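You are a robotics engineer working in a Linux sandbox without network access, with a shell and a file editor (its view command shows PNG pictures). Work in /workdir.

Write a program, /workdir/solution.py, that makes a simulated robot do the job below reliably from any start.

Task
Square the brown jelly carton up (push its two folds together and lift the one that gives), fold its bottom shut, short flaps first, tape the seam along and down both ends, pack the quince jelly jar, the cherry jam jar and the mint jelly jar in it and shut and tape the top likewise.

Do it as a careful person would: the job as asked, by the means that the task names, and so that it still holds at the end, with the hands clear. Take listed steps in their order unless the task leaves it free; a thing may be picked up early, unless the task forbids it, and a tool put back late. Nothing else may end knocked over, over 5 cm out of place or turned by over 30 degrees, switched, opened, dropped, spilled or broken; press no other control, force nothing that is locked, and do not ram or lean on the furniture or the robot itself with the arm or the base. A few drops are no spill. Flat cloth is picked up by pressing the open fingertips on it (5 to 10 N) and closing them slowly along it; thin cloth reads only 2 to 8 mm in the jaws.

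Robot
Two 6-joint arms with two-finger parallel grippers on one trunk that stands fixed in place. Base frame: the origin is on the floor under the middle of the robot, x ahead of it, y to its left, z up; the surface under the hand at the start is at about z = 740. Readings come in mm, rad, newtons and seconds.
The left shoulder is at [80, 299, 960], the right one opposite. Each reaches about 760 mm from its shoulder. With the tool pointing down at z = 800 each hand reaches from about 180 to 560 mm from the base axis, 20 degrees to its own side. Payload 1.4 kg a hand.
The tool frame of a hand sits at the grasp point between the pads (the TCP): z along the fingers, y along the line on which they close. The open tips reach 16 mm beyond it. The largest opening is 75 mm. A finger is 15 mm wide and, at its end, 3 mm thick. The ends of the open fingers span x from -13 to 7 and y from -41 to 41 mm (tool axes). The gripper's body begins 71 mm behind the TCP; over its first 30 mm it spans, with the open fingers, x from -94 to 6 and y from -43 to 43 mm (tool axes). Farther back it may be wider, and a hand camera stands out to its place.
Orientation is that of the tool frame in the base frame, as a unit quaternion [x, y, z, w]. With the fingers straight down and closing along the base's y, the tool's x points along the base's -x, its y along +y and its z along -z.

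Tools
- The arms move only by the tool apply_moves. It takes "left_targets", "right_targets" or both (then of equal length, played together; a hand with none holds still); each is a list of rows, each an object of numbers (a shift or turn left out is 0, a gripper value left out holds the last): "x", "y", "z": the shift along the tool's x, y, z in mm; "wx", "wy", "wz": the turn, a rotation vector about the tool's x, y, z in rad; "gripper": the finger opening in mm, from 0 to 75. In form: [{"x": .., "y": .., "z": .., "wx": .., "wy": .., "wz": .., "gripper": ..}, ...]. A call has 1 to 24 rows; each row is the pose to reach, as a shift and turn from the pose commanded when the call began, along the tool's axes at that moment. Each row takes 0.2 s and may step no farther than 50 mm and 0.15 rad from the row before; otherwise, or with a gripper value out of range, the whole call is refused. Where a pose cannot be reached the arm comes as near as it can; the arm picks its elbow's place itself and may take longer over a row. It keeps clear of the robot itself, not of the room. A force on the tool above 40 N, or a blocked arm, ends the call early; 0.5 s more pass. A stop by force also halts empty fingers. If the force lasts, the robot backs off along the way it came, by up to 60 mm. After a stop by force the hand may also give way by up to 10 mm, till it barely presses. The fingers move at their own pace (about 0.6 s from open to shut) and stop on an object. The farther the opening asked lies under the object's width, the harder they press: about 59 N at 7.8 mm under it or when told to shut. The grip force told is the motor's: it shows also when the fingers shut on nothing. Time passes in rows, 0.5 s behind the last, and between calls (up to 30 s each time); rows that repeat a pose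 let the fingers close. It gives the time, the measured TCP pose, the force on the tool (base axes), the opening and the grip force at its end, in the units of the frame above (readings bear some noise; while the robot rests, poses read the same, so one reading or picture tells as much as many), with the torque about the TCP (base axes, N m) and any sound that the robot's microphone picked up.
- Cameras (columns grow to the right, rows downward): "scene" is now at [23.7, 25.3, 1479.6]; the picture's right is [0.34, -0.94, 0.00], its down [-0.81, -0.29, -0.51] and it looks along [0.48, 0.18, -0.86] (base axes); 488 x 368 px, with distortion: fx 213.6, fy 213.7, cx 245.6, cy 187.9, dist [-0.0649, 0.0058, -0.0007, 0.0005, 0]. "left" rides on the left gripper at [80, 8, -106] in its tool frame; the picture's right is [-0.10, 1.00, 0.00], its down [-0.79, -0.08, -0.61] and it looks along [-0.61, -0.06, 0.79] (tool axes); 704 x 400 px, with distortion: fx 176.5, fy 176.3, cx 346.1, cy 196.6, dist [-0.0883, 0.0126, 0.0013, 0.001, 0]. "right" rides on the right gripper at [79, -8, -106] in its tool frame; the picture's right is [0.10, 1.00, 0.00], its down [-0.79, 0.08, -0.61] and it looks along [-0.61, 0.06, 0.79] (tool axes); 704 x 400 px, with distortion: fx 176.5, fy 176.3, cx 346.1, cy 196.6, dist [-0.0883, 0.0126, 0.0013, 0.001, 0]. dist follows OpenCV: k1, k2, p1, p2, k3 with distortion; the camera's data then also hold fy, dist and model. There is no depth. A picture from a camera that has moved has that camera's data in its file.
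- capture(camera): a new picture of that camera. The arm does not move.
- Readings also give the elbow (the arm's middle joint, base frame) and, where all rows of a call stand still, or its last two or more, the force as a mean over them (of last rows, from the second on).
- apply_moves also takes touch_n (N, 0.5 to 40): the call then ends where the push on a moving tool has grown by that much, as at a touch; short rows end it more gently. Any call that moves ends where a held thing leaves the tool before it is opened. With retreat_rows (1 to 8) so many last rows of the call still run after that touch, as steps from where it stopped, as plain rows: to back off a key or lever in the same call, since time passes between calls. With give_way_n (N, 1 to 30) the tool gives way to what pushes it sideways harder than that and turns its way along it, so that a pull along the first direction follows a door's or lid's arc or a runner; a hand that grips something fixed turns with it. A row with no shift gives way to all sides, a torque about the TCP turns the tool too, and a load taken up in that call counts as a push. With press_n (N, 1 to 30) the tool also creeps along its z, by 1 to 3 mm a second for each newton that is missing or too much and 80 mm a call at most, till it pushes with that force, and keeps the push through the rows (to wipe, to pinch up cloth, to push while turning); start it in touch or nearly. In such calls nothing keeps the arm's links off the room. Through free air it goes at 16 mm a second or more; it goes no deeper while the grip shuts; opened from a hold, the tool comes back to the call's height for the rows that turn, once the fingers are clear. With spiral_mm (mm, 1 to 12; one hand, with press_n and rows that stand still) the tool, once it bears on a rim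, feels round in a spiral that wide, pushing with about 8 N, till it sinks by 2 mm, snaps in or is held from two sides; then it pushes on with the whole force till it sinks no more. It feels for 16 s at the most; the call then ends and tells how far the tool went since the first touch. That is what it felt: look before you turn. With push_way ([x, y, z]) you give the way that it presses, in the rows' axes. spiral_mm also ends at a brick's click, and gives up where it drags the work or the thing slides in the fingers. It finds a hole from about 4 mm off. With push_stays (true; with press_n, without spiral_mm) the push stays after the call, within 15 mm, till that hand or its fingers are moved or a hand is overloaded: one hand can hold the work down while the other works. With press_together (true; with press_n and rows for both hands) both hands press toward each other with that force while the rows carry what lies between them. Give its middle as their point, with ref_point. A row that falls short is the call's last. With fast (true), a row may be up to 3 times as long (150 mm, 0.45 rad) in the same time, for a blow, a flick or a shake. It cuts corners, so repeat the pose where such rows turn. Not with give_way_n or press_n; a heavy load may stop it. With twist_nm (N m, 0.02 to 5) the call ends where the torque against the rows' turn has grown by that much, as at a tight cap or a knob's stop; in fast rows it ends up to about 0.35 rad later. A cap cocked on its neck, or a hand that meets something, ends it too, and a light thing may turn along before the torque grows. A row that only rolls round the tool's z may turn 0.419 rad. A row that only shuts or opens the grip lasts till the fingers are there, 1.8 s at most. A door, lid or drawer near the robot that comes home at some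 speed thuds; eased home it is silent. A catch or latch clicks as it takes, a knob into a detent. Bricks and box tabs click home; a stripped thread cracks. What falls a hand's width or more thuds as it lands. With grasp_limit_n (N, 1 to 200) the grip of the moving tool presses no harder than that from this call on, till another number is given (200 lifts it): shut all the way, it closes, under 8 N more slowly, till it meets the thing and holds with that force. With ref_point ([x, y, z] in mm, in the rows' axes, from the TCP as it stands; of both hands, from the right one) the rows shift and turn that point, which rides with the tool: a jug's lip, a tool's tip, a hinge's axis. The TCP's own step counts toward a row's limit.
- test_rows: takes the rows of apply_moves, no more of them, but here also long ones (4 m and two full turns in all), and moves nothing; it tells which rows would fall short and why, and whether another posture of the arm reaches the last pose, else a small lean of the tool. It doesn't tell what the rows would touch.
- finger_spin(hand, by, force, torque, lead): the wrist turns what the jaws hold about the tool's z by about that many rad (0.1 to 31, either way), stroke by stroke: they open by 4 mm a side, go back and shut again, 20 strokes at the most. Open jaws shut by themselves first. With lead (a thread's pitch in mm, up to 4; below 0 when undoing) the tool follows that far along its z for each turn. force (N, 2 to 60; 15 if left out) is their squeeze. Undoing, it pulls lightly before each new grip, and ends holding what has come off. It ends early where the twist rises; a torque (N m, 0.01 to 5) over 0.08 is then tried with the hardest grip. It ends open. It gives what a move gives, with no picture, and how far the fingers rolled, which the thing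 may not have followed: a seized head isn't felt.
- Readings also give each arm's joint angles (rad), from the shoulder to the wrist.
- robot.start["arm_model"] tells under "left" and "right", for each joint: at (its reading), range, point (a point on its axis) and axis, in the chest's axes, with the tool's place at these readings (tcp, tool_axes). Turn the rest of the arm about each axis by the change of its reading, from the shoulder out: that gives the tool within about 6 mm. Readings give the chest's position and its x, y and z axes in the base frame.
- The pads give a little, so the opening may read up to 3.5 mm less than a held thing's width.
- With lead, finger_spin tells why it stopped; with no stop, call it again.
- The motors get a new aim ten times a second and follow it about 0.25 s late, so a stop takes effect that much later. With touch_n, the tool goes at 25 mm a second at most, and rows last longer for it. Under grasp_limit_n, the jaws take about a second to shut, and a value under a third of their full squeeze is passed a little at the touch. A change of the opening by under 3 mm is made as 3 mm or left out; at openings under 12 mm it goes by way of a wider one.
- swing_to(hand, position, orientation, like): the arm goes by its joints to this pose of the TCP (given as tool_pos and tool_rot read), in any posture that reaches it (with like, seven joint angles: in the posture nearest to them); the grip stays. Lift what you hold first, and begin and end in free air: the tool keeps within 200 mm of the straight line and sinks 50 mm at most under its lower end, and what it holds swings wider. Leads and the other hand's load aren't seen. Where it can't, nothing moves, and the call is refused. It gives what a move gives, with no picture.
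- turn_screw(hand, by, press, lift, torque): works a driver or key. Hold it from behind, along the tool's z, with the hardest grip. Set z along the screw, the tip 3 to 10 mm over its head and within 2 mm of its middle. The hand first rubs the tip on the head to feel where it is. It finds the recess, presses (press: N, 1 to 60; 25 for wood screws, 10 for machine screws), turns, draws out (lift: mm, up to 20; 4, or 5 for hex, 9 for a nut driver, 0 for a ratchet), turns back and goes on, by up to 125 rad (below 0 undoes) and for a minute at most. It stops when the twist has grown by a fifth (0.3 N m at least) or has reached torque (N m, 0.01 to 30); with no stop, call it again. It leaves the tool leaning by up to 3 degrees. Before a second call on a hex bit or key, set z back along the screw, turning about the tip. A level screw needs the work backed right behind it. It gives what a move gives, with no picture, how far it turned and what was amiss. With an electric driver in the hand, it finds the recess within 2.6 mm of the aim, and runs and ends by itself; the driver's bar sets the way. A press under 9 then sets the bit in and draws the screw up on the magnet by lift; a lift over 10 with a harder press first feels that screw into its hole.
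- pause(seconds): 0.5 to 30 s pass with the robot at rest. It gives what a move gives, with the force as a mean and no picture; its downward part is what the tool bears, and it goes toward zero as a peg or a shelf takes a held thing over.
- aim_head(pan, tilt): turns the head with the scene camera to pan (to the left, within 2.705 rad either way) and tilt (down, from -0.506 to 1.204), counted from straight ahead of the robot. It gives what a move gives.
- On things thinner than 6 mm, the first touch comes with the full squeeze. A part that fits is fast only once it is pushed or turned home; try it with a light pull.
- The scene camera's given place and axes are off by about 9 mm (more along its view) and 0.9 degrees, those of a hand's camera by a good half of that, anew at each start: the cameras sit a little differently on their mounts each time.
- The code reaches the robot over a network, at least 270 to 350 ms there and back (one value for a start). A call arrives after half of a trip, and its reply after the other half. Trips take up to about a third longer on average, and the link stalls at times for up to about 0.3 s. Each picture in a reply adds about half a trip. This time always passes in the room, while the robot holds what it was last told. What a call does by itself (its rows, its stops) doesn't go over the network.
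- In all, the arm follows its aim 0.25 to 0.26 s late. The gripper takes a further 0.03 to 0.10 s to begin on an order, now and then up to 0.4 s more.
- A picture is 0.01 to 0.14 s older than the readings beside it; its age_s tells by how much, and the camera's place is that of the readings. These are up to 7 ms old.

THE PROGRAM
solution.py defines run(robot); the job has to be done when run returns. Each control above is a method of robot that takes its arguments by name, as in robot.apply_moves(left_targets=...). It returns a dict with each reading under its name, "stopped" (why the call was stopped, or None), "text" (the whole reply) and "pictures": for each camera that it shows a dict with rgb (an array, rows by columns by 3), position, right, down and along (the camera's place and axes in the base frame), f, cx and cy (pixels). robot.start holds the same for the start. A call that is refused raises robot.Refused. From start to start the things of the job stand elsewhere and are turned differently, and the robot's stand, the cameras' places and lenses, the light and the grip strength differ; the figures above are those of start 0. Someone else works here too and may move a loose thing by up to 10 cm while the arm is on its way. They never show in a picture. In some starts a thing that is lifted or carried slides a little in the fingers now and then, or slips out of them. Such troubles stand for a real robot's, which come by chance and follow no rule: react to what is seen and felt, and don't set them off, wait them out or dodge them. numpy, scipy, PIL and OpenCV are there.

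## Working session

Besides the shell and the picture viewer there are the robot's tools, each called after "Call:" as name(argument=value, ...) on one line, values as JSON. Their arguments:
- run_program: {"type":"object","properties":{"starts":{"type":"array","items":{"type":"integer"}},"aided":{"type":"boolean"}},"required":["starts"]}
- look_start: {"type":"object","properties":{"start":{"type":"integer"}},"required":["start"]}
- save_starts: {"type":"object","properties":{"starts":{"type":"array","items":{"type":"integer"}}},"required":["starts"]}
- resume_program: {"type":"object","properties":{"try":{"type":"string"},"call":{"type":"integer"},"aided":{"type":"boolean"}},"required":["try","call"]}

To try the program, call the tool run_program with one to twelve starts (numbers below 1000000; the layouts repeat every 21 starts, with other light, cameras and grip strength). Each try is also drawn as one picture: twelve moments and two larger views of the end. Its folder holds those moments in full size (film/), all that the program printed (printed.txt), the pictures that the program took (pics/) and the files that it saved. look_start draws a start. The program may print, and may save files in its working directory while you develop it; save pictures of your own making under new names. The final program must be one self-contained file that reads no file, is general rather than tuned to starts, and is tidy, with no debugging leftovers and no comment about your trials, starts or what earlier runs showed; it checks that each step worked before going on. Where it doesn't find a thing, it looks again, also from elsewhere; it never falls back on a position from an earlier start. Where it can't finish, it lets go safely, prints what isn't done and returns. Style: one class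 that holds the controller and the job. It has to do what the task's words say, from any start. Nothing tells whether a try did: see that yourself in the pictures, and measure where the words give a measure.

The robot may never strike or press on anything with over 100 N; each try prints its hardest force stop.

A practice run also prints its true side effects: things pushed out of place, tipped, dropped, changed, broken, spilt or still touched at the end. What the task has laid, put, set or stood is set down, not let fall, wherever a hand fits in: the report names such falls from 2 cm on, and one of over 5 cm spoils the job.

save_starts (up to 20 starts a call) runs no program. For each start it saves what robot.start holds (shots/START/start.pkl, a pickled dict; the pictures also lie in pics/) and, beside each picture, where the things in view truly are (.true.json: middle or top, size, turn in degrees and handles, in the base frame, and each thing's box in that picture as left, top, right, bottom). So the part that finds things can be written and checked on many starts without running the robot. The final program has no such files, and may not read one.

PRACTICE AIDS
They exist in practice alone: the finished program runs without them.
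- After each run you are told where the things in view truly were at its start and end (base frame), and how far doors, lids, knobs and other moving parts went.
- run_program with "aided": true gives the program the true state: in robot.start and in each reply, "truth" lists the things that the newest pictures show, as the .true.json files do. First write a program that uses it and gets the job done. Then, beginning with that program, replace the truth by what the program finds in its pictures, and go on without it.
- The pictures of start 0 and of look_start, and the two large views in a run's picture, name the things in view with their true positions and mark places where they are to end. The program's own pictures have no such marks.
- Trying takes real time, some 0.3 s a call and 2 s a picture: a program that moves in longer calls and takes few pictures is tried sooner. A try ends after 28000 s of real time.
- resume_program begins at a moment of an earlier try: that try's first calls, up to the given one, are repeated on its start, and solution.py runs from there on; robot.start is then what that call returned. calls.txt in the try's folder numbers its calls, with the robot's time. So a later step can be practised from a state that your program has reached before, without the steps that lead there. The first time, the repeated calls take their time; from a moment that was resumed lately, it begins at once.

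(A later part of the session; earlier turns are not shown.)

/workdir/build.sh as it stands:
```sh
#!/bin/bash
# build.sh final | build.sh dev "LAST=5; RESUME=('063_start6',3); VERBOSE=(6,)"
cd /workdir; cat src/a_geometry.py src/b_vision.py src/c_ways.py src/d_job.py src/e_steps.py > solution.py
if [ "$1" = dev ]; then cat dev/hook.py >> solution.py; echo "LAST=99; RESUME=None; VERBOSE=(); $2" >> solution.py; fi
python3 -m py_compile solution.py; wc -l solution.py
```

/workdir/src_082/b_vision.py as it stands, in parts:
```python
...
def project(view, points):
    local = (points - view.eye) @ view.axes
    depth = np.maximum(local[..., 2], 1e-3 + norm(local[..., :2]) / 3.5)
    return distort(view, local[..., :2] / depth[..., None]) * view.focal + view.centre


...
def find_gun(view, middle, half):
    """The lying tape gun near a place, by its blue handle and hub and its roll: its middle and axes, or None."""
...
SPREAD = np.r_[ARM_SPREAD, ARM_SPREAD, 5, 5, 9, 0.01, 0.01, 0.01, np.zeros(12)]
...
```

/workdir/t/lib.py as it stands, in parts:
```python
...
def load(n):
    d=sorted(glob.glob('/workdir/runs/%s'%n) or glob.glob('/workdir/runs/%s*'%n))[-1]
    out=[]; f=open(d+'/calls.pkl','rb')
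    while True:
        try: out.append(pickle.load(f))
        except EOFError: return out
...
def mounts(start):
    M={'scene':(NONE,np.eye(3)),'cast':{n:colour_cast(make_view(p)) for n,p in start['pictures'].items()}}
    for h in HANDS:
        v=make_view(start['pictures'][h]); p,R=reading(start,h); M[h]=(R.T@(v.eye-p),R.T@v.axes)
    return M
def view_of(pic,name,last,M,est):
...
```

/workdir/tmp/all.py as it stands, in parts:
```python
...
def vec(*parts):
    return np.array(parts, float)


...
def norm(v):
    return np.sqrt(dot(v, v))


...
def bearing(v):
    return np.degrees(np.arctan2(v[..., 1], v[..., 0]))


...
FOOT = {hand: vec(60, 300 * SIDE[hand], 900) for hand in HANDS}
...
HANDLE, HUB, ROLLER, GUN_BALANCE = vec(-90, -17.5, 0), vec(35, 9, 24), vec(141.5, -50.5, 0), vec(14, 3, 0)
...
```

```bash
cd /workdir && cat > tmp/f.py <<'EOF'
exec(open('/workdir/t/lib.py').read())
D=load('062_start10'); M=mounts(D[0][2]); ims=[]
for m,(n,k,r) in enumerate(D):
    if 'left_tool_pos' in r: last=r
    if n=='capture':
        v=view_of(r['pictures'][k['camera']],k['camera'],last,M,np.zeros(len(SPREAD))); g=find_gun(v,vec(550,-250),600)
        if g:
            at,ax=g; e=at+ax@vec(-150,-17.5,0); print(m,at,bearing(ax[:,0]),e,norm((e-FOOT['right'])[:2]))
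            im=cv2.resize(v.rgb[...,::-1].copy(),None,fx=3,fy=3,interpolation=cv2.INTER_CUBIC)
            for p in project(v,np.array([e,at,at+ax@HUB,at+ax@ROLLER])): cv2.circle(im,tuple(((p+.5)*3).astype(int)),3,(0,0,255),-1)
            ims.append(im)
print([ (t['name'],t['centre'],t.get('yaw'),t.get('size')) for n,k,r in D for t in r.get('truth',[]) if 'gun' in t['name']][:1])
cv2.imwrite('/workdir/tmp/m.png',ims[0][100:800,300:1400])
EOF
python3 tmp/f.py; grep -n "def find_gun" -A42 src/b_vision.py
```

```text
3 [ 902.6 -129.3  769. ] 54.75 [ 830.3 -261.9  769. ] 771.2618725432118
5 [ 904.4 -112.4  769. ] 55.125 [ 832.9 -245.5  769. ] 774.8647674414121
7 [ 900.9 -122.1  769. ] 55.125 [ 829.5 -255.1  769. ] 770.8066414062826
[]
297:def find_gun(view, middle, half):
298-    """The lying tape gun near a place, by its blue handle and hub and its roll: its middle and axes, or None."""
299-    blue, orange = ramp(-view.warm, 0.1, 0.25), ramp(view.warm, 0.3, 0.45)
300-    patch = plan_view(NONE, 80, 5, 0).reshape(-1, 3)
301-    bar, hub, ring = patch[np.abs(patch[:, 1]) <= 35], patch[norm(patch) < 35], patch[np.abs(norm(patch) - 44) < 7]
302-    weight = np.clip(np.minimum(1.4 - np.abs(bar[:, 1]) / 18, 5 - np.abs(bar[:, 0]) / 14), -0.5, 1)
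303-    weight /= weight.clip(0).sum()
304-
305-    def score(pose):
306-        handle, R = level(pose, GUN_HEIGHT), turn(UP, pose[2])
307-        top = level(handle + R @ (HUB - HANDLE), GUN_HEIGHT + HUB[2])
308-        return (look_up(view, blue, handle + bar @ R.T) @ weight + 0.6 * look_up(view, blue, top + hub).mean()
309-                + 0.4 * look_up(view, orange - blue, top + ring).mean()) / 2
310-
311-    grid = plan_view(middle, half, 6, GUN_HEIGHT)
312-    mask = (sample(blue, project(view, grid)) > 0.5) & in_picture(view, project(view, grid))
313-    _, labels, stats, _ = cv2.connectedComponentsWithStats(mask.astype(np.uint8))
314-    spots = [grid[labels == k].mean(0)[:2] for k in np.argsort(-stats[:, 4])[:6] if k and stats[k, 4] > 20]
315-    guesses = [np.r_[spot, yaw] for spot in spots for yaw in range(0, 360, 15)]
316-    if not guesses:
317-        return None
318-    pose, fit = climb(score, max(guesses, key=score), vec(6, 6, 3))
319-    axes = turn(UP, pose[2])
320-    at = level(pose, GUN_HEIGHT) - axes @ HANDLE
321-    return (at, axes) if fit > 0.58 and slant(view, at) < 1.45 else None
322-
323-
324-def hub_shift(view, at, axes):
325-    """How far the held gun's hub is from where it should be, along the gun's axes."""
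326-    spokes = heading(np.arange(0, 360, 10)) @ axes.T
327-    hub = at + axes @ HUB
328-    spokes = spokes[in_picture(view, project(view, hub + 40 * spokes), 8)]
329-
330-    def score(shift, gap):
331-        inner, outer = (sample(view.warm, project(view, hub + axes @ shift + (36 + g) * spokes)) for g in (-gap, gap))
332-        return np.mean(np.tanh(outer / 0.3) - np.tanh(inner / 0.3))
333-
334-    shift = NONE
335-    for gap in (9, 4, 1.5):
336-        shift, fit = climb(lambda shift: score(shift, gap), shift, np.full(3, gap / 3))
337-    return shift if fit > 0.8 else np.full(3, np.inf)
338-
339-
```

View /workdir/tmp/m.png

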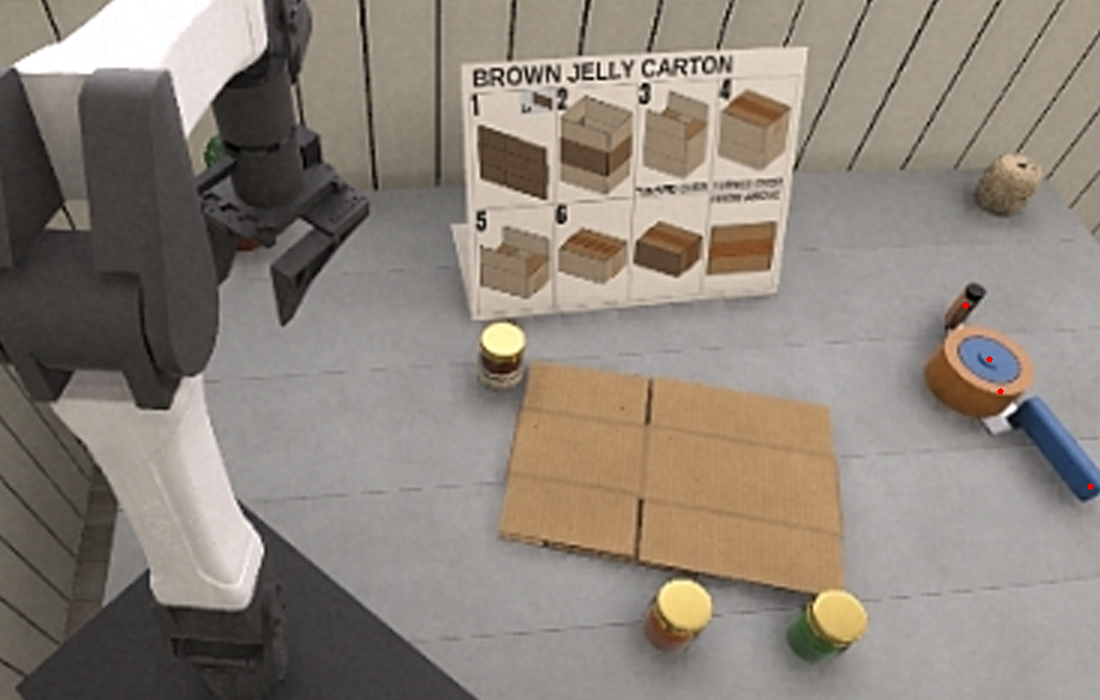

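```bash
cd /workdir && grep -l "blue\[[^]]*\]t[0-9]" runs/0[6-8]*/log.txt | head; grep -h -o "blue\[[^]]*\]t[0-9]*y[-0-9]*" runs/0[6-8]*/log.txt | sort | uniq -c | sort -k1nr | head; echo; for d in runs/06[89]* runs/07* runs/082*; do awk -v d=$d '/^== /{s=$2} /^TROUBLE.*left the tool/{print d, s, substr($0, index($0,"[")) }' $d/log.txt; done | sed 's/:[0-9]*//g; s/runs\///' | tr -d "'" | sed 's/, follow, move, play, play//; s/, play, play//' | cut -c1-130
```

```text
runs/079_start28/log.txt
      1 blue[ 680 -307  789]t90y134

068_start5 14 [pack, take_jar, pick, pick]
072_start30 16 [seal, tape, take_gun, pick, pick]
073_start29 4 [slide, take_stock, clear_jars, shift_jar, put, travel]
073_start29 12 [pack, take_jar, pick, pick]
073_start29 14 [pack, travel]
073_start39 4 [slide, take_stock, clear_jars, shift_jar, put, travel]
073_start41 4 [slide, take_stock, clear_jars, shift_jar, put, travel]
073_start54 4 [slide, take_stock, clear_jars, shift_jar, put, travel]
079_start28 10 [seal, tape, travel]
079_start64 4 [slide, take_stock, clear_jars, shift_jar, put_jar, put, travel]
079_start68 4 [slide, take_stock, clear_jars, shift_jar, put_jar, put, travel]
079_start72 10 [seal, tape, travel]
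079_start74 4 [slide, take_stock, clear_jars, shift_jar, put_jar, put, travel]
082_start89 4 [slide, take_stock, clear_jars, shift_jar, put_jar, put, travel]
082_start90 10 [seal, tape, take_gun, pick, pick]
```

```bash
cd /workdir && rm -rf src_083 && cp -r src src_083 && ./build.sh dev "VERBOSE=(7,10,16)" && rm -f runs/06[0-9]_start*/calls.pkl.bak; python3 -c "print([(s,s%21) for s in range(97,110)])"
```

```text
2246 solution.py
[(97, 13), (98, 14), (99, 15), (100, 16), (101, 17), (102, 18), (103, 19), (104, 20), (105, 0), (106, 1), (107, 2), (108, 3), (109, 4)]
```

Call:
run_program(starts=[97,98,99,100,101,102,103,104,105,107,116,115], aided=true)

```text
start 97: the program ran to its end; ended at 907 s after 441 calls; force stops 0; side effects: none; picture: runs/083_start97/film.png
truly, at the start (base frame, mm): quince jelly jar middle [332.0, 233.0, 776.0], turned 123.0 degrees; brown jelly carton inside top [474.0, 192.0, 818.0], turned -126.0 degrees; cherry jam jar middle [479.0, 371.0, 776.0], turned 115.0 degrees; mint jelly jar middle [362.0, -189.0, 776.0], turned -76.0 degrees; brown jelly carton left bottom flap middle [462.0, 244.0, 748.0], turned to 0.0 degrees (shut 90.0, open 0.0); brown jelly carton front bottom flap middle [438.0, 218.0, 742.0], turned to 0.0 degrees (shut 90.0, open 0.0); brown jelly carton back bottom flap middle [350.0, 97.0, 751.0], turned to 0.0 degrees (shut 90.0, open 0.0); brown jelly carton back wall middle [421.0, 44.0, 751.0], turned to 178.0 degrees (shut 90.0, open 0.0); brown jelly carton left wall middle [531.0, 194.0, 748.0], turned to 2.0 degrees (shut 90.0, open 0.0); brown jelly carton back top flap middle [493.0, -8.0, 751.0], turned to 0.0 degrees (shut 90.0, open 0.0); brown jelly carton left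 top flap middle [599.0, 143.0, 748.0], turned to 0.0 degrees (shut 90.0, open 0.0)
truly, at the end (base frame, mm): brown jelly carton middle [424.0, 57.0, 866.0], turned -41.0 degrees; quince jelly jar middle [345.0, 533.0, 776.0], turned 176.0 degrees; brown jelly carton inside top [474.0, 115.0, 911.0], turned -41.0 degrees; cherry jam jar middle [267.0, 611.0, 776.0], turned 162.0 degrees; mint jelly jar middle [323.0, -527.0, 776.0], turned -136.0 degrees; brown jelly carton left wall middle [391.0, 186.0, 866.0], turned to 87.4 degrees (shut 90.0, open 0.0); brown jelly carton left bottom flap middle [419.0, 160.0, 912.0], turned to 91.2 degrees (shut 90.0, open 0.0); brown jelly carton left top flap middle [391.0, 186.0, 782.0], turned to 0.0 degrees (shut 90.0, open 0.0); brown jelly carton back bottom flap middle [504.0, 140.0, 917.0], turned to 89.9 degrees (shut 90.0, open 0.0); brown jelly carton back wall middle [529.0, 169.0, 866.0], turned to 92.6 degrees (shut 90.0, open 0.0); brown jelly carton front bottom flap middle [449.0, 86.0, 917.0], turned to 90.1 degrees (shut 90.0, open 0.0); blue tape gun middle [561.0, -454.0, 769.0], turned 43.0 degrees; brown jelly carton back top flap middle [528.0, 168.0, 778.0], turned to 1.0 degrees (shut 90.0, open 0.0); brown jelly carton right bottom flap middle [533.0, 66.0, 912.0], turned to 91.5 degrees (shut 90.0, open 0.0)
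truly, parts that move: brown jelly carton left bottom flap turns from 90 (shut) to 0 (open) degrees: 0 at the start, 0 to 154.2 on the way, 91.2 at the end; brown jelly carton front bottom flap turns from 90 (shut) to 0 (open) degrees: 0 at the start, 0 to 90.4 on the way, 90.1 at the end; brown jelly carton back bottom flap turns from 90 (shut) to 0 (open) degrees: 0 at the start, 0 to 90.4 on the way, 89.9 at the end; brown jelly carton back wall turns from 90 (shut) to 0 (open) degrees: 178 at the start, 45 to 178 on the way, 92.6 at the end; brown jelly carton left wall turns from 90 (shut) to 0 (open) degrees: 2 at the start, 2 to 135 on the way, 87.4 at the end; brown jelly carton back top flap turns from 90 (shut) to 0 (open) degrees: 0 at the start, -0.7 to 2 on the way, 1 at the end; brown jelly carton left top flap turns from 90 (shut) to 0 (open) degrees: 0 at the start, 0 to 0 on the way, 0 at the end; brown jelly carton front top flap turns from 90 (shut) to 0 (open) degrees: 0 at the start, -1.4 to 2.3 on the way, -0.2 at the end
Not done shut and tape the bottom the carton does not follow to its place

start 98: the program ran to its end; ended at 1120 s after 568 calls; force stops 0; side effects: none; picture: runs/083_start98/film.png
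truly, at the start (base frame, mm): quince jelly jar middle [594.0, 201.0, 776.0], turned -83.0 degrees; brown jelly carton inside top [410.0, 52.0, 818.0], turned -179.0 degrees; cherry jam jar middle [392.0, 242.0, 776.0], turned 131.0 degrees; mint jelly jar middle [393.0, -243.0, 776.0], turned -53.0 degrees; brown jelly carton back bottom flap middle [259.0, 94.0, 751.0], turned to 0.0 degrees (shut 90.0, open 0.0); brown jelly carton back top flap middle [261.0, -83.0, 751.0], turned to 0.0 degrees (shut 90.0, open 0.0); brown jelly carton front bottom flap middle [409.0, 96.0, 742.0], turned to 0.0 degrees (shut 90.0, open 0.0); brown jelly carton back wall middle [260.0, 6.0, 751.0], turned to 178.0 degrees (shut 90.0, open 0.0); brown jelly carton left bottom flap middle [444.0, 93.0, 748.0], turned to 0.0 degrees (shut 90.0, open 0.0); brown jelly carton front top flap middle [411.0, -82.0, 742.0], turned to 0.0 degrees (shut 90.0, open 0.0); brown jelly carton left wall middle [445.0, 8.0, 748.0], turned to 2.0 degrees (shut 90.0, open 0.0); brown jelly carton left top flap middle [446.0, -77.0, 748.0], turned to 0.0 degrees (shut 90.0, open 0.0)
truly, at the end (base frame, mm): brown jelly carton middle [416.0, -63.0, 792.0], turned 150.0 degrees; blue tape gun middle [536.0, -407.0, 769.0], turned 11.0 degrees; brown jelly carton right wall middle [354.0, 61.0, 792.0], turned to 87.4 degrees (shut 90.0, open 0.0); brown jelly carton right top flap middle [388.0, 43.0, 839.0], turned to 90.0 degrees (shut 90.0, open 0.0)
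truly, parts that move: brown jelly carton back bottom flap turns from 90 (shut) to 0 (open) degrees: 0 at the start, 0 to 90.4 on the way, 90 at the end; brown jelly carton back top flap turns from 90 (shut) to 0 (open) degrees: 0 at the start, -0.8 to 90.3 on the way, 90.3 at the end; brown jelly carton front bottom flap turns from 90 (shut) to 0 (open) degrees: 0 at the start, 0 to 90.4 on the way, 90 at the end; brown jelly carton back wall turns from 90 (shut) to 0 (open) degrees: 178 at the start, 45 to 178 on the way, 92.6 at the end; brown jelly carton left bottom flap turns from 90 (shut) to 0 (open) degrees: 0 at the start, 0 to 158.6 on the way, 91.3 at the end; brown jelly carton front top flap turns from 90 (shut) to 0 (open) degrees: 0 at the start, -3.7 to 90.4 on the way, 90.3 at the end; brown jelly carton left wall turns from 90 (shut) to 0 (open) degrees: 2 at the start, 2 to 135 on the way, 87.4 at the end; brown jelly carton left top flap turns from 90 (shut) to 0 (open) degrees: 0 at the start, 0 to 159.8 on the way, 95.5 at the end

start 99: the program ran to its end; ended at 1163 s after 600 calls; force stops 0; side effects: none; picture: runs/083_start99/film.png
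truly, at the start (base frame, mm): brown jelly carton middle [501.0, -155.0, 742.0], turned -96.0 degrees; quince jelly jar middle [607.0, 189.0, 776.0], turned -35.0 degrees; brown jelly carton inside top [457.0, -151.0, 818.0], turned -96.0 degrees; cherry jam jar middle [512.0, 142.0, 776.0], turned 31.0 degrees; mint jelly jar middle [268.0, -332.0, 776.0], turned -16.0 degrees; brown jelly carton front bottom flap middle [413.0, -146.0, 742.0], turned to 0.0 degrees (shut 90.0, open 0.0); brown jelly carton left bottom flap middle [420.0, -112.0, 748.0], turned to 0.0 degrees (shut 90.0, open 0.0); brown jelly carton back bottom flap middle [397.0, -295.0, 751.0], turned to 0.0 degrees (shut 90.0, open 0.0); brown jelly carton left wall middle [505.0, -120.0, 748.0], turned to 2.0 degrees (shut 90.0, open 0.0); brown jelly carton back wall middle [486.0, -304.0, 751.0], turned to 178.0 degrees (shut 90.0, open 0.0); brown jelly carton left top flap middle [589.0, -129.0, 748.0], turned to 0.0 degrees (shut 90.0, open 0.0); brown jelly carton back top flap middle [574.0, -314.0, 751.0], turned to 0.0 degrees (shut 90.0, open 0.0)
truly, at the end (base frame, mm): brown jelly carton middle [415.0, -66.0, 792.0], turned 150.0 degrees; blue tape gun middle [583.0, -503.0, 769.0], turned 12.0 degrees; brown jelly carton right wall middle [353.0, 58.0, 792.0], turned to 87.4 degrees (shut 90.0, open 0.0); brown jelly carton right top flap middle [387.0, 40.0, 839.0], turned to 90.0 degrees (shut 90.0, open 0.0)
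truly, parts that move: brown jelly carton front bottom flap turns from 90 (shut) to 0 (open) degrees: 0 at the start, 0 to 90.4 on the way, 90 at the end; brown jelly carton left bottom flap turns from 90 (shut) to 0 (open) degrees: 0 at the start, 0 to 155.6 on the way, 89.8 at the end; brown jelly carton back bottom flap turns from 90 (shut) to 0 (open) degrees: 0 at the start, 0 to 90.4 on the way, 90 at the end; brown jelly carton left wall turns from 90 (shut) to 0 (open) degrees: 2 at the start, 2 to 135 on the way, 87.4 at the end; brown jelly carton back wall turns from 90 (shut) to 0 (open) degrees: 178 at the start, 45 to 178 on the way, 92.6 at the end; brown jelly carton left top flap turns from 90 (shut) to 0 (open) degrees: 0 at the start, 0 to 160 on the way, 95.6 at the end; brown jelly carton back top flap turns from 90 (shut) to 0 (open) degrees: 0 at the start, -0.7 to 90.3 on the way, 90.3 at the end; brown jelly carton front top flap turns from 90 (shut) to 0 (open) degrees: 0 at the start, -3.5 to 90.4 on the way, 90.2 at the end

start 100: the program ran to its end; ended at 1160 s after 578 calls; force stops 0; side effects: none; picture: runs/083_start100/film.png
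truly, at the start (base frame, mm): quince jelly jar middle [440.0, 344.0, 776.0], turned -19.0 degrees; brown jelly carton inside top [531.0, 155.0, 818.0], turned 179.0 degrees; cherry jam jar middle [648.0, 319.0, 776.0], turned -87.0 degrees; mint jelly jar middle [526.0, -114.0, 776.0], turned 62.0 degrees; brown jelly carton back top flap middle [379.0, 24.0, 751.0], turned to 0.0 degrees (shut 90.0, open 0.0); brown jelly carton back bottom flap middle [381.0, 201.0, 751.0], turned to 0.0 degrees (shut 90.0, open 0.0); brown jelly carton back wall middle [380.0, 112.0, 751.0], turned to 178.0 degrees (shut 90.0, open 0.0); brown jelly carton front top flap middle [529.0, 22.0, 742.0], turned to 0.0 degrees (shut 90.0, open 0.0); brown jelly carton front bottom flap middle [531.0, 199.0, 742.0], turned to 0.0 degrees (shut 90.0, open 0.0); brown jelly carton left top flap middle [564.0, 25.0, 748.0], turned to 0.0 degrees (shut 90.0, open 0.0); brown jelly carton left bottom flap middle [566.0, 195.0, 748.0], turned to 0.0 degrees (shut 90.0, open 0.0); brown jelly carton left wall middle [565.0, 110.0, 748.0], turned to 2.0 degrees (shut 90.0, open 0.0)
truly, at the end (base frame, mm): brown jelly carton middle [417.0, -64.0, 792.0], turned 150.0 degrees; brown jelly carton right wall middle [356.0, 60.0, 792.0], turned to 87.4 degrees (shut 90.0, open 0.0); brown jelly carton right top flap middle [389.0, 42.0, 839.0], turned to 90.0 degrees (shut 90.0, open 0.0)
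truly, parts that move: brown jelly carton back top flap turns from 90 (shut) to 0 (open) degrees: 0 at the start, -1.1 to 90.3 on the way, 90.3 at the end; brown jelly carton back bottom flap turns from 90 (shut) to 0 (open) degrees: 0 at the start, 0 to 90.4 on the way, 90 at the end; brown jelly carton back wall turns from 90 (shut) to 0 (open) degrees: 178 at the start, 45 to 178 on the way, 92.6 at the end; brown jelly carton front top flap turns from 90 (shut) to 0 (open) degrees: 0 at the start, -4.3 to 90.4 on the way, 90.2 at the end; brown jelly carton front bottom flap turns from 90 (shut) to 0 (open) degrees: 0 at the start, 0 to 90.4 on the way, 90 at the end; brown jelly carton left top flap turns from 90 (shut) to 0 (open) degrees: 0 at the start, 0 to 159.4 on the way, 95.3 at the end; brown jelly carton left bottom flap turns from 90 (shut) to 0 (open) degrees: 0 at the start, 0 to 156.7 on the way, 90.4 at the end; brown jelly carton left wall turns from 90 (shut) to 0 (open) degrees: 2 at the start, 2 to 135 on the way, 87.4 at the end

start 101: the program ran to its end; ended at 1166 s after 567 calls; force stops 0; side effects: none; picture: runs/083_start101/film.png
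truly, at the start (base frame, mm): quince jelly jar middle [378.0, 227.0, 776.0], turned -114.0 degrees; brown jelly carton inside top [477.0, 42.0, 818.0], turned -94.0 degrees; cherry jam jar middle [695.0, 165.0, 776.0], turned 164.0 degrees; mint jelly jar middle [485.0, -277.0, 776.0], turned -120.0 degrees; brown jelly carton back bottom flap middle [422.0, -105.0, 751.0], turned to 0.0 degrees (shut 90.0, open 0.0); brown jelly carton left bottom flap middle [440.0, 80.0, 748.0], turned to 0.0 degrees (shut 90.0, open 0.0); brown jelly carton front bottom flap middle [433.0, 45.0, 742.0], turned to 0.0 degrees (shut 90.0, open 0.0); brown jelly carton back wall middle [511.0, -111.0, 751.0], turned to 178.0 degrees (shut 90.0, open 0.0); brown jelly carton left wall middle [524.0, 73.0, 748.0], turned to 2.0 degrees (shut 90.0, open 0.0); brown jelly carton back top flap middle [599.0, -118.0, 751.0], turned to 0.0 degrees (shut 90.0, open 0.0); brown jelly carton left top flap middle [609.0, 67.0, 748.0], turned to 0.0 degrees (shut 90.0, open 0.0); blue tape gun middle [539.0, -406.0, 769.0], turned 10.0 degrees
truly, at the end (base frame, mm): brown jelly carton middle [414.0, -68.0, 792.0], turned 150.0 degrees; blue tape gun middle [539.0, -410.0, 769.0], turned 10.0 degrees; brown jelly carton right wall middle [352.0, 56.0, 792.0], turned to 87.4 degrees (shut 90.0, open 0.0); brown jelly carton right top flap middle [386.0, 38.0, 839.0], turned to 90.0 degrees (shut 90.0, open 0.0)
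truly, parts that move: brown jelly carton back bottom flap turns from 90 (shut) to 0 (open) degrees: 0 at the start, 0 to 90.4 on the way, 90 at the end; brown jelly carton left bottom flap turns from 90 (shut) to 0 (open) degrees: 0 at the start, 0 to 155.7 on the way, 89.8 at the end; brown jelly carton front bottom flap turns from 90 (shut) to 0 (open) degrees: 0 at the start, 0 to 90.4 on the way, 90 at the end; brown jelly carton back wall turns from 90 (shut) to 0 (open) degrees: 178 at the start, 45 to 178 on the way, 92.6 at the end; brown jelly carton left wall turns from 90 (shut) to 0 (open) degrees: 2 at the start, 2 to 135 on the way, 87.4 at the end; brown jelly carton back top flap turns from 90 (shut) to 0 (open) degrees: 0 at the start, -1 to 90.3 on the way, 90.3 at the end; brown jelly carton left top flap turns from 90 (shut) to 0 (open) degrees: 0 at the start, 0 to 159.4 on the way, 95.3 at the end; brown jelly carton front top flap turns from 90 (shut) to 0 (open) degrees: 0 at the start, -4 to 90.4 on the way, 90.2 at the end

start 102: the program ran to its end; ended at 1228 s after 632 calls; force stops 0; side effects: none; picture: runs/083_start102/film.png
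truly, at the start (base frame, mm): brown jelly carton middle [450.0, -38.0, 742.0], turned -75.0 degrees; quince jelly jar middle [640.0, 177.0, 776.0], turned -172.0 degrees; brown jelly carton inside top [407.0, -49.0, 818.0], turned -75.0 degrees; cherry jam jar middle [465.0, 223.0, 776.0], turned 2.0 degrees; mint jelly jar middle [316.0, -172.0, 776.0], turned 143.0 degrees; brown jelly carton front bottom flap middle [364.0, -60.0, 742.0], turned to 0.0 degrees (shut 90.0, open 0.0); brown jelly carton left bottom flap middle [359.0, -25.0, 748.0], turned to 0.0 degrees (shut 90.0, open 0.0); brown jelly carton back bottom flap middle [402.0, -205.0, 751.0], turned to 0.0 degrees (shut 90.0, open 0.0); brown jelly carton left wall middle [441.0, -4.0, 748.0], turned to 2.0 degrees (shut 90.0, open 0.0); brown jelly carton back wall middle [488.0, -183.0, 751.0], turned to 178.0 degrees (shut 90.0, open 0.0); brown jelly carton left top flap middle [524.0, 17.0, 748.0], turned to 0.0 degrees (shut 90.0, open 0.0); brown jelly carton front top flap middle [536.0, -16.0, 742.0], turned to 0.0 degrees (shut 90.0, open 0.0); brown jelly carton back top flap middle [574.0, -161.0, 751.0], turned to 0.0 degrees (shut 90.0, open 0.0)
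truly, at the end (base frame, mm): brown jelly carton middle [417.0, -63.0, 792.0], turned 149.0 degrees; blue tape gun middle [534.0, -506.0, 769.0], turned 9.0 degrees; brown jelly carton right wall middle [357.0, 62.0, 792.0], turned to 87.4 degrees (shut 90.0, open 0.0); brown jelly carton right top flap middle [390.0, 44.0, 839.0], turned to 90.0 degrees (shut 90.0, open 0.0)
truly, parts that move: brown jelly carton front bottom flap turns from 90 (shut) to 0 (open) degrees: 0 at the start, 0 to 90.4 on the way, 90 at the end; brown jelly carton left bottom flap turns from 90 (shut) to 0 (open) degrees: 0 at the start, 0 to 155.8 on the way, 89.8 at the end; brown jelly carton back bottom flap turns from 90 (shut) to 0 (open) degrees: 0 at the start, 0 to 90.4 on the way, 90 at the end; brown jelly carton left wall turns from 90 (shut) to 0 (open) degrees: 2 at the start, 2 to 135 on the way, 87.4 at the end; brown jelly carton back wall turns from 90 (shut) to 0 (open) degrees: 178 at the start, 45 to 178 on the way, 92.6 at the end; brown jelly carton left top flap turns from 90 (shut) to 0 (open) degrees: 0 at the start, 0 to 159.3 on the way, 95.1 at the end; brown jelly carton front top flap turns from 90 (shut) to 0 (open) degrees: 0 at the start, -2.9 to 90.4 on the way, 90.2 at the end; brown jelly carton back top flap turns from 90 (shut) to 0 (open) degrees: 0 at the start, -1.4 to 90.3 on the way, 90.3 at the end

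start 103: the program ran to its end; ended at 1117 s after 556 calls; force stops 0; side effects: none; picture: runs/083_start103/film.png
truly, at the start (base frame, mm): quince jelly jar middle [526.0, 181.0, 776.0], turned 167.0 degrees; brown jelly carton inside top [506.0, -40.0, 818.0], turned -117.0 degrees; cherry jam jar middle [671.0, 142.0, 776.0], turned 76.0 degrees; mint jelly jar middle [293.0, -161.0, 776.0], turned -175.0 degrees; brown jelly carton back bottom flap middle [399.0, -154.0, 751.0], turned to 0.0 degrees (shut 90.0, open 0.0); brown jelly carton right bottom flap middle [386.0, -187.0, 744.0], turned to -0.0 degrees (shut 90.0, open 0.0); brown jelly carton front bottom flap middle [467.0, -20.0, 742.0], turned to 0.0 degrees (shut 90.0, open 0.0); brown jelly carton back wall middle [478.0, -194.0, 751.0], turned to 178.0 degrees (shut 90.0, open 0.0); brown jelly carton left bottom flap middle [486.0, 9.0, 748.0], turned to 0.0 degrees (shut 90.0, open 0.0); brown jelly carton left wall middle [562.0, -29.0, 748.0], turned to 2.0 degrees (shut 90.0, open 0.0); brown jelly carton back top flap middle [557.0, -235.0, 751.0], turned to 0.0 degrees (shut 90.0, open 0.0); brown jelly carton left top flap middle [637.0, -68.0, 748.0], turned to 0.0 degrees (shut 90.0, open 0.0)
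truly, at the end (base frame, mm): brown jelly carton middle [409.0, -64.0, 792.0], turned 151.0 degrees; blue tape gun middle [588.0, -456.0, 769.0], turned 9.0 degrees; brown jelly carton right wall middle [346.0, 59.0, 792.0], turned to 87.4 degrees (shut 90.0, open 0.0); brown jelly carton right top flap middle [380.0, 42.0, 839.0], turned to 90.0 degrees (shut 90.0, open 0.0)
truly, parts that move: brown jelly carton back bottom flap turns from 90 (shut) to 0 (open) degrees: 0 at the start, -1.5 to 90.4 on the way, 90 at the end; brown jelly carton right bottom flap turns from 90 (shut) to 0 (open) degrees: -0 at the start, -0 to 154.9 on the way, 89.7 at the end; brown jelly carton front bottom flap turns from 90 (shut) to 0 (open) degrees: 0 at the start, -1.5 to 90.4 on the way, 90 at the end; brown jelly carton back wall turns from 90 (shut) to 0 (open) degrees: 178 at the start, 45 to 178 on the way, 92.6 at the end; brown jelly carton left bottom flap turns from 90 (shut) to 0 (open) degrees: 0 at the start, 0 to 156.1 on the way, 90.1 at the end; brown jelly carton left wall turns from 90 (shut) to 0 (open) degrees: 2 at the start, 2 to 135 on the way, 87.4 at the end; brown jelly carton back top flap turns from 90 (shut) to 0 (open) degrees: 0 at the start, -1.1 to 90.3 on the way, 90.3 at the end; brown jelly carton left top flap turns from 90 (shut) to 0 (open) degrees: 0 at the start, 0 to 159.6 on the way, 95.4 at the end
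solution.py:2127: UserWarning: Optimal rotation is not uniquely or poorly defined for the given sets of vectors.
  A = np.array(A); B = np.array(B, float); R = Rotation.align_vectors(B - B.mean(0), A - A.mean(0))[0].as_matrix(); o = B.mean(0) - R @ A.mean(0)

start 104: the program ran to its end; ended at 1039 s after 482 calls; force stops 0; side effects: none; picture: runs/083_start104/film.png
truly, at the start (base frame, mm): quince jelly jar middle [413.0, 246.0, 776.0], turned 89.0 degrees; brown jelly carton inside top [442.0, 114.0, 818.0], turned -139.0 degrees; cherry jam jar middle [569.0, 252.0, 776.0], turned 93.0 degrees; mint jelly jar middle [303.0, -209.0, 776.0], turned 171.0 degrees; brown jelly carton right bottom flap middle [277.0, 22.0, 744.0], turned to -0.0 degrees (shut 90.0, open 0.0); brown jelly carton back bottom flap middle [300.0, 48.0, 751.0], turned to 0.0 degrees (shut 90.0, open 0.0); brown jelly carton back wall middle [359.0, -18.0, 751.0], turned to 178.0 degrees (shut 90.0, open 0.0); brown jelly carton back top flap middle [417.0, -85.0, 751.0], turned to 0.0 degrees (shut 90.0, open 0.0); brown jelly carton front bottom flap middle [413.0, 147.0, 742.0], turned to 0.0 degrees (shut 90.0, open 0.0); brown jelly carton left bottom flap middle [442.0, 167.0, 748.0], turned to 0.0 degrees (shut 90.0, open 0.0); brown jelly carton left wall middle [498.0, 104.0, 748.0], turned to 2.0 degrees (shut 90.0, open 0.0); brown jelly carton left top flap middle [554.0, 40.0, 748.0], turned to 0.0 degrees (shut 90.0, open 0.0)
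truly, at the end (base frame, mm): brown jelly carton middle [390.0, -59.0, 866.0], turned -118.0 degrees; quince jelly jar middle [340.0, 538.0, 776.0], turned 136.0 degrees; brown jelly carton inside top [458.0, -95.0, 911.0], turned -118.0 degrees; cherry jam jar middle [238.0, 576.0, 776.0], turned 154.0 degrees; mint jelly jar middle [223.0, -504.0, 776.0], turned 101.0 degrees; blue tape gun middle [420.0, -530.0, 769.0], turned 30.0 degrees; brown jelly carton right wall middle [404.0, -197.0, 866.0], turned to 87.4 degrees (shut 90.0, open 0.0); brown jelly carton right bottom flap middle [423.0, -164.0, 911.0], turned to 92.9 degrees (shut 90.0, open 0.0); brown jelly carton right top flap middle [404.0, -196.0, 782.0], turned to 0.0 degrees (shut 90.0, open 0.0); brown jelly carton back bottom flap middle [489.0, -119.0, 917.0], turned to 90.0 degrees (shut 90.0, open 0.0); brown jelly carton front bottom flap middle [424.0, -77.0, 917.0], turned to 90.1 degrees (shut 90.0, open 0.0); brown jelly carton back wall middle [523.0, -137.0, 866.0], turned to 92.6 degrees (shut 90.0, open 0.0); brown jelly carton back top flap middle [522.0, -136.0, 778.0], turned to 2.0 degrees (shut 90.0, open 0.0)
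truly, parts that move: brown jelly carton right bottom flap turns from 90 (shut) to 0 (open) degrees: -0 at the start, -0 to 156.6 on the way, 92.9 at the end; brown jelly carton back bottom flap turns from 90 (shut) to 0 (open) degrees: 0 at the start, 0 to 90.4 on the way, 90 at the end; brown jelly carton back wall turns from 90 (shut) to 0 (open) degrees: 178 at the start, 45 to 178 on the way, 92.6 at the end; brown jelly carton back top flap turns from 90 (shut) to 0 (open) degrees: 0 at the start, -1.3 to 3 on the way, 2 at the end; brown jelly carton front bottom flap turns from 90 (shut) to 0 (open) degrees: 0 at the start, 0 to 90.4 on the way, 90.1 at the end; brown jelly carton left bottom flap turns from 90 (shut) to 0 (open) degrees: 0 at the start, 0 to 155.7 on the way, 92.4 at the end; brown jelly carton left wall turns from 90 (shut) to 0 (open) degrees: 2 at the start, 2 to 135 on the way, 87.4 at the end; brown jelly carton left top flap turns from 90 (shut) to 0 (open) degrees: 0 at the start, 0 to 0 on the way, 0 at the end
Not done shut and tape the bottom the carton does not follow to its place

start 105: the program ran to its end; ended at 1171 s after 580 calls; force stops 0; side effects: none; picture: runs/083_start105/film.png
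truly, at the start (base frame, mm): quince jelly jar middle [372.0, 409.0, 776.0], turned 60.0 degrees; brown jelly carton inside top [494.0, 92.0, 818.0], turned 8.0 degrees; cherry jam jar middle [264.0, 201.0, 776.0], turned 71.0 degrees; mint jelly jar middle [477.0, -93.0, 776.0], turned 130.0 degrees; brown jelly carton left top flap middle [441.0, 215.0, 748.0], turned to 0.0 degrees (shut 90.0, open 0.0); brown jelly carton front top flap middle [475.0, 224.0, 742.0], turned to 0.0 degrees (shut 90.0, open 0.0); brown jelly carton left bottom flap middle [465.0, 47.0, 748.0], turned to 0.0 degrees (shut 90.0, open 0.0); brown jelly carton left wall middle [453.0, 131.0, 748.0], turned to 2.0 degrees (shut 90.0, open 0.0); brown jelly carton front bottom flap middle [500.0, 48.0, 742.0], turned to 0.0 degrees (shut 90.0, open 0.0); brown jelly carton back top flap middle [623.0, 245.0, 751.0], turned to 0.0 degrees (shut 90.0, open 0.0); brown jelly carton back wall middle [636.0, 157.0, 751.0], turned to 178.0 degrees (shut 90.0, open 0.0); blue tape gun middle [539.0, -306.0, 769.0], turned 10.0 degrees; brown jelly carton back bottom flap middle [648.0, 69.0, 751.0], turned to 0.0 degrees (shut 90.0, open 0.0)
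truly, at the end (base frame, mm): brown jelly carton middle [403.0, -65.0, 792.0], turned 151.0 degrees; blue tape gun middle [546.0, -303.0, 769.0], turned 10.0 degrees; brown jelly carton right wall middle [340.0, 58.0, 792.0], turned to 87.4 degrees (shut 90.0, open 0.0); brown jelly carton right top flap middle [374.0, 41.0, 839.0], turned to 90.0 degrees (shut 90.0, open 0.0); brown jelly carton front top flap middle [421.0, -32.0, 843.0], turned to 90.1 degrees (shut 90.0, open 0.0)
truly, parts that move: brown jelly carton left top flap turns from 90 (shut) to 0 (open) degrees: 0 at the start, 0 to 159.9 on the way, 95.7 at the end; brown jelly carton front top flap turns from 90 (shut) to 0 (open) degrees: 0 at the start, -4.5 to 90.5 on the way, 90.1 at the end; brown jelly carton left bottom flap turns from 90 (shut) to 0 (open) degrees: 0 at the start, 0 to 153.7 on the way, 89.7 at the end; brown jelly carton left wall turns from 90 (shut) to 0 (open) degrees: 2 at the start, 2 to 135 on the way, 87.4 at the end; brown jelly carton front bottom flap turns from 90 (shut) to 0 (open) degrees: 0 at the start, 0 to 90.4 on the way, 90 at the end; brown jelly carton back top flap turns from 90 (shut) to 0 (open) degrees: 0 at the start, -1.2 to 90.3 on the way, 90.3 at the end; brown jelly carton back wall turns from 90 (shut) to 0 (open) degrees: 178 at the start, 45 to 178 on the way, 92.6 at the end; brown jelly carton back bottom flap turns from 90 (shut) to 0 (open) degrees: 0 at the start, 0 to 90.4 on the way, 90 at the end

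start 107: the program ran to its end; ended at 818 s after 432 calls; force stops 0; side effects: none; picture: runs/083_start107/film.png
truly, at the start (base frame, mm): quince jelly jar middle [328.0, 112.0, 776.0], turned 173.0 degrees; brown jelly carton inside top [431.0, 179.0, 818.0], turned -62.0 degrees; cherry jam jar middle [430.0, 440.0, 776.0], turned 23.0 degrees; mint jelly jar middle [641.0, -50.0, 776.0], turned -101.0 degrees; brown jelly carton back bottom flap middle [462.0, 26.0, 751.0], turned to 0.0 degrees (shut 90.0, open 0.0); brown jelly carton left bottom flap middle [379.0, 192.0, 748.0], turned to 0.0 degrees (shut 90.0, open 0.0); brown jelly carton front bottom flap middle [392.0, 159.0, 742.0], turned to 0.0 degrees (shut 90.0, open 0.0); brown jelly carton left wall middle [455.0, 231.0, 748.0], turned to 2.0 degrees (shut 90.0, open 0.0); brown jelly carton back wall middle [540.0, 67.0, 751.0], turned to 178.0 degrees (shut 90.0, open 0.0); brown jelly carton left top flap middle [530.0, 270.0, 748.0], turned to 0.0 degrees (shut 90.0, open 0.0); brown jelly carton front top flap middle [550.0, 241.0, 742.0], turned to 0.0 degrees (shut 90.0, open 0.0); brown jelly carton back top flap middle [619.0, 108.0, 751.0], turned to 0.0 degrees (shut 90.0, open 0.0)
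truly, at the end (base frame, mm): brown jelly carton middle [331.0, 8.0, 866.0], turned -86.0 degrees; quince jelly jar middle [322.0, 549.0, 776.0], turned -109.0 degrees; brown jelly carton inside top [407.0, 14.0, 911.0], turned -86.0 degrees; cherry jam jar middle [243.0, 463.0, 776.0], turned 4.0 degrees; mint jelly jar middle [436.0, 541.0, 776.0], turned -18.0 degrees; brown jelly carton left wall middle [399.0, 123.0, 866.0], turned to 88.0 degrees (shut 90.0, open 0.0); brown jelly carton right wall middle [416.0, -100.0, 866.0], turned to 88.0 degrees (shut 90.0, open 0.0); brown jelly carton left bottom flap middle [400.0, 85.0, 912.0], turned to 92.6 degrees (shut 90.0, open 0.0); brown jelly carton right bottom flap middle [414.0, -62.0, 910.0], turned to 94.1 degrees (shut 90.0, open 0.0); brown jelly carton left top flap middle [399.0, 123.0, 782.0], turned to 0.2 degrees (shut 90.0, open 0.0); brown jelly carton right top flap middle [416.0, -100.0, 782.0], turned to -0.0 degrees (shut 90.0, open 0.0); brown jelly carton front bottom flap middle [331.0, 8.0, 955.0], turned to 0.1 degrees (shut 90.0, open 0.0); blue tape gun middle [616.0, -271.0, 769.0], turned 75.0 degrees
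truly, parts that move: brown jelly carton back bottom flap turns from 90 (shut) to 0 (open) degrees: 0 at the start, 0 to 0 on the way, 0 at the end; brown jelly carton left bottom flap turns from 90 (shut) to 0 (open) degrees: 0 at the start, 0 to 154.9 on the way, 92.6 at the end; brown jelly carton front bottom flap turns from 90 (shut) to 0 (open) degrees: 0 at the start, 0 to 0.1 on the way, 0.1 at the end; brown jelly carton left wall turns from 90 (shut) to 0 (open) degrees: 2 at the start, 2 to 135 on the way, 88 at the end; brown jelly carton back wall turns from 90 (shut) to 0 (open) degrees: 178 at the start, 45 to 178 on the way, 92 at the end; brown jelly carton left top flap turns from 90 (shut) to 0 (open) degrees: 0 at the start, 0 to 0.3 on the way, 0.2 at the end; brown jelly carton front top flap turns from 90 (shut) to 0 (open) degrees: 0 at the start, 0 to 0.3 on the way, 0.3 at the end; brown jelly carton back top flap turns from 90 (shut) to 0 (open) degrees: 0 at the start, 0 to 0.9 on the way, 0.4 at the end
Not done shut and tape the bottom no hand reaches there

start 116: the program ran to its end; ended at 949 s after 478 calls; force stops 9, the hardest at 40 N; side effects: quince jar is still touched; picture: runs/083_start116/film.png
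truly, at the start (base frame, mm): quince jelly jar middle [514.0, -2.0, 776.0], turned -115.0 degrees; brown jelly carton inside top [548.0, -180.0, 818.0], turned -152.0 degrees; cherry jam jar middle [689.0, -18.0, 776.0], turned 92.0 degrees; mint jelly jar middle [401.0, -95.0, 776.0], turned -78.0 degrees; brown jelly carton right bottom flap middle [366.0, -230.0, 744.0], turned to -0.0 degrees (shut 90.0, open 0.0); brown jelly carton back bottom flap middle [395.0, -210.0, 751.0], turned to 0.0 degrees (shut 90.0, open 0.0); brown jelly carton back wall middle [436.0, -289.0, 751.0], turned to 178.0 degrees (shut 90.0, open 0.0); brown jelly carton back top flap middle [478.0, -368.0, 751.0], turned to 0.0 degrees (shut 90.0, open 0.0); brown jelly carton front bottom flap middle [528.0, -141.0, 742.0], turned to 0.0 degrees (shut 90.0, open 0.0); blue tape gun middle [306.0, -527.0, 769.0], turned -35.0 degrees; brown jelly carton left bottom flap middle [561.0, -128.0, 748.0], turned to 0.0 degrees (shut 90.0, open 0.0); brown jelly carton left wall middle [600.0, -203.0, 748.0], turned to 2.0 degrees (shut 90.0, open 0.0); brown jelly carton left top flap middle [640.0, -278.0, 748.0], turned to 0.0 degrees (shut 90.0, open 0.0)
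truly, at the end (base frame, mm): brown jelly carton middle [373.0, -103.0, 792.0], turned 177.0 degrees; quince jelly jar middle [556.0, 379.0, 755.0], turned -104.0 degrees; brown jelly carton inside top [376.0, -26.0, 748.0], turned 177.0 degrees; cherry jam jar middle [511.0, -608.0, 776.0], turned 14.0 degrees; mint jelly jar middle [241.0, -367.0, 776.0], turned -168.0 degrees; blue tape gun middle [315.0, -567.0, 769.0], turned 44.0 degrees; brown jelly carton front top flap middle [373.0, -103.0, 881.0], turned to -0.0 degrees (shut 90.0, open 0.0); brown jelly carton back wall middle [373.0, 51.0, 792.0], turned to 92.5 degrees (shut 90.0, open 0.0); brown jelly carton back top flap middle [373.0, 51.0, 881.0], turned to 0.7 degrees (shut 90.0, open 0.0); brown jelly carton back bottom flap middle [372.0, 13.0, 742.0], turned to 90.2 degrees (shut 90.0, open 0.0); brown jelly carton left wall middle [485.0, -31.0, 792.0], turned to 87.5 degrees (shut 90.0, open 0.0); brown jelly carton left bottom flap middle [447.0, -31.0, 746.0], turned to 90.1 degrees (shut 90.0, open 0.0); brown jelly carton left top flap middle [485.0, -31.0, 877.0], turned to 0.0 degrees (shut 90.0, open 0.0); brown jelly carton right top flap middle [262.0, -21.0, 877.0], turned to 1.2 degrees (shut 90.0, open 0.0)
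truly, parts that move: brown jelly carton right bottom flap turns from 90 (shut) to 0 (open) degrees: -0 at the start, -0 to 155.3 on the way, 89.9 at the end; brown jelly carton back bottom flap turns from 90 (shut) to 0 (open) degrees: 0 at the start, 0 to 90.4 on the way, 90.2 at the end; brown jelly carton back wall turns from 90 (shut) to 0 (open) degrees: 178 at the start, 45 to 178 on the way, 92.5 at the end; brown jelly carton back top flap turns from 90 (shut) to 0 (open) degrees: 0 at the start, -0.5 to 1.8 on the way, 0.7 at the end; brown jelly carton front bottom flap turns from 90 (shut) to 0 (open) degrees: 0 at the start, 0 to 90.4 on the way, 90.2 at the end; brown jelly carton left bottom flap turns from 90 (shut) to 0 (open) degrees: 0 at the start, 0 to 155.7 on the way, 90.1 at the end; brown jelly carton left wall turns from 90 (shut) to 0 (open) degrees: 2 at the start, 2 to 135 on the way, 87.5 at the end; brown jelly carton left top flap turns from 90 (shut) to 0 (open) degrees: 0 at the start, 0 to 0 on the way, 0 at the end
Not done pack the quince jar stopped in row 3 (left hand): the force on the tool passed its limit at 40 N (the readings are from after the stop); the commanded pose is now the measured one

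start 115: the program ran to its end; ended at 161 s after 90 calls; force stops 0; side effects: none; picture: runs/083_start115/film.png
truly, at the start (base frame, mm): quince jelly jar middle [367.0, 50.0, 776.0], turned 95.0 degrees; brown jelly carton inside top [463.0, 188.0, 818.0], turned -62.0 degrees; cherry jam jar middle [517.0, 378.0, 776.0], turned -54.0 degrees; mint jelly jar middle [451.0, -70.0, 776.0], turned 66.0 degrees; brown jelly carton left bottom flap middle [411.0, 200.0, 748.0], turned to 0.0 degrees (shut 90.0, open 0.0); brown jelly carton front bottom flap middle [424.0, 167.0, 742.0], turned to 0.0 degrees (shut 90.0, open 0.0); brown jelly carton left wall middle [486.0, 239.0, 748.0], turned to 2.0 degrees (shut 90.0, open 0.0); brown jelly carton left top flap middle [561.0, 279.0, 748.0], turned to 0.0 degrees (shut 90.0, open 0.0); brown jelly carton back bottom flap middle [494.0, 34.0, 751.0], turned to 0.0 degrees (shut 90.0, open 0.0); brown jelly carton back wall middle [572.0, 76.0, 751.0], turned to 178.0 degrees (shut 90.0, open 0.0)
truly, at the end (base frame, mm): brown jelly carton middle [502.0, 208.0, 742.0], turned -62.0 degrees; quince jelly jar middle [367.0, 50.0, 776.0], turned 95.0 degrees; brown jelly carton inside top [463.0, 188.0, 818.0], turned -62.0 degrees; cherry jam jar middle [517.0, 378.0, 776.0], turned -54.0 degrees; mint jelly jar middle [451.0, -70.0, 776.0], turned 66.0 degrees; brown jelly carton left bottom flap middle [411.0, 200.0, 748.0], turned to 0.0 degrees (shut 90.0, open 0.0); brown jelly carton left wall middle [486.0, 239.0, 748.0], turned to 2.0 degrees (shut 90.0, open 0.0); brown jelly carton front bottom flap middle [424.0, 167.0, 742.0], turned to 0.0 degrees (shut 90.0,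 open 0.0); brown jelly carton left top flap middle [561.0, 279.0, 748.0], turned to 0.0 degrees (shut 90.0, open 0.0)
truly, parts that move: brown jelly carton left bottom flap turns from 90 (shut) to 0 (open) degrees: 0 at the start, 0 to 0 on the way, 0 at the end; brown jelly carton front bottom flap turns from 90 (shut) to 0 (open) degrees: 0 at the start, 0 to 0 on the way, 0 at the end; brown jelly carton left wall turns from 90 (shut) to 0 (open) degrees: 2 at the start, 2 to 2 on the way, 2 at the end; brown jelly carton left top flap turns from 90 (shut) to 0 (open) degrees: 0 at the start, 0 to 0 on the way, 0 at the end; brown jelly carton back bottom flap turns from 90 (shut) to 0 (open) degrees: 0 at the start, 0 to 0 on the way, 0 at the end; brown jelly carton back wall turns from 90 (shut) to 0 (open) degrees: 178 at the start, 178 to 178 on the way, 178 at the end; brown jelly carton back top flap turns from 90 (shut) to 0 (open) degrees: 0 at the start, 0 to 0 on the way, 0 at the end; brown jelly carton front top flap turns from 90 (shut) to 0 (open) degrees: 0 at the start, 0 to 0 on the way, 0 at the end
Not done find a place for the tape gun no hand reaches there
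```

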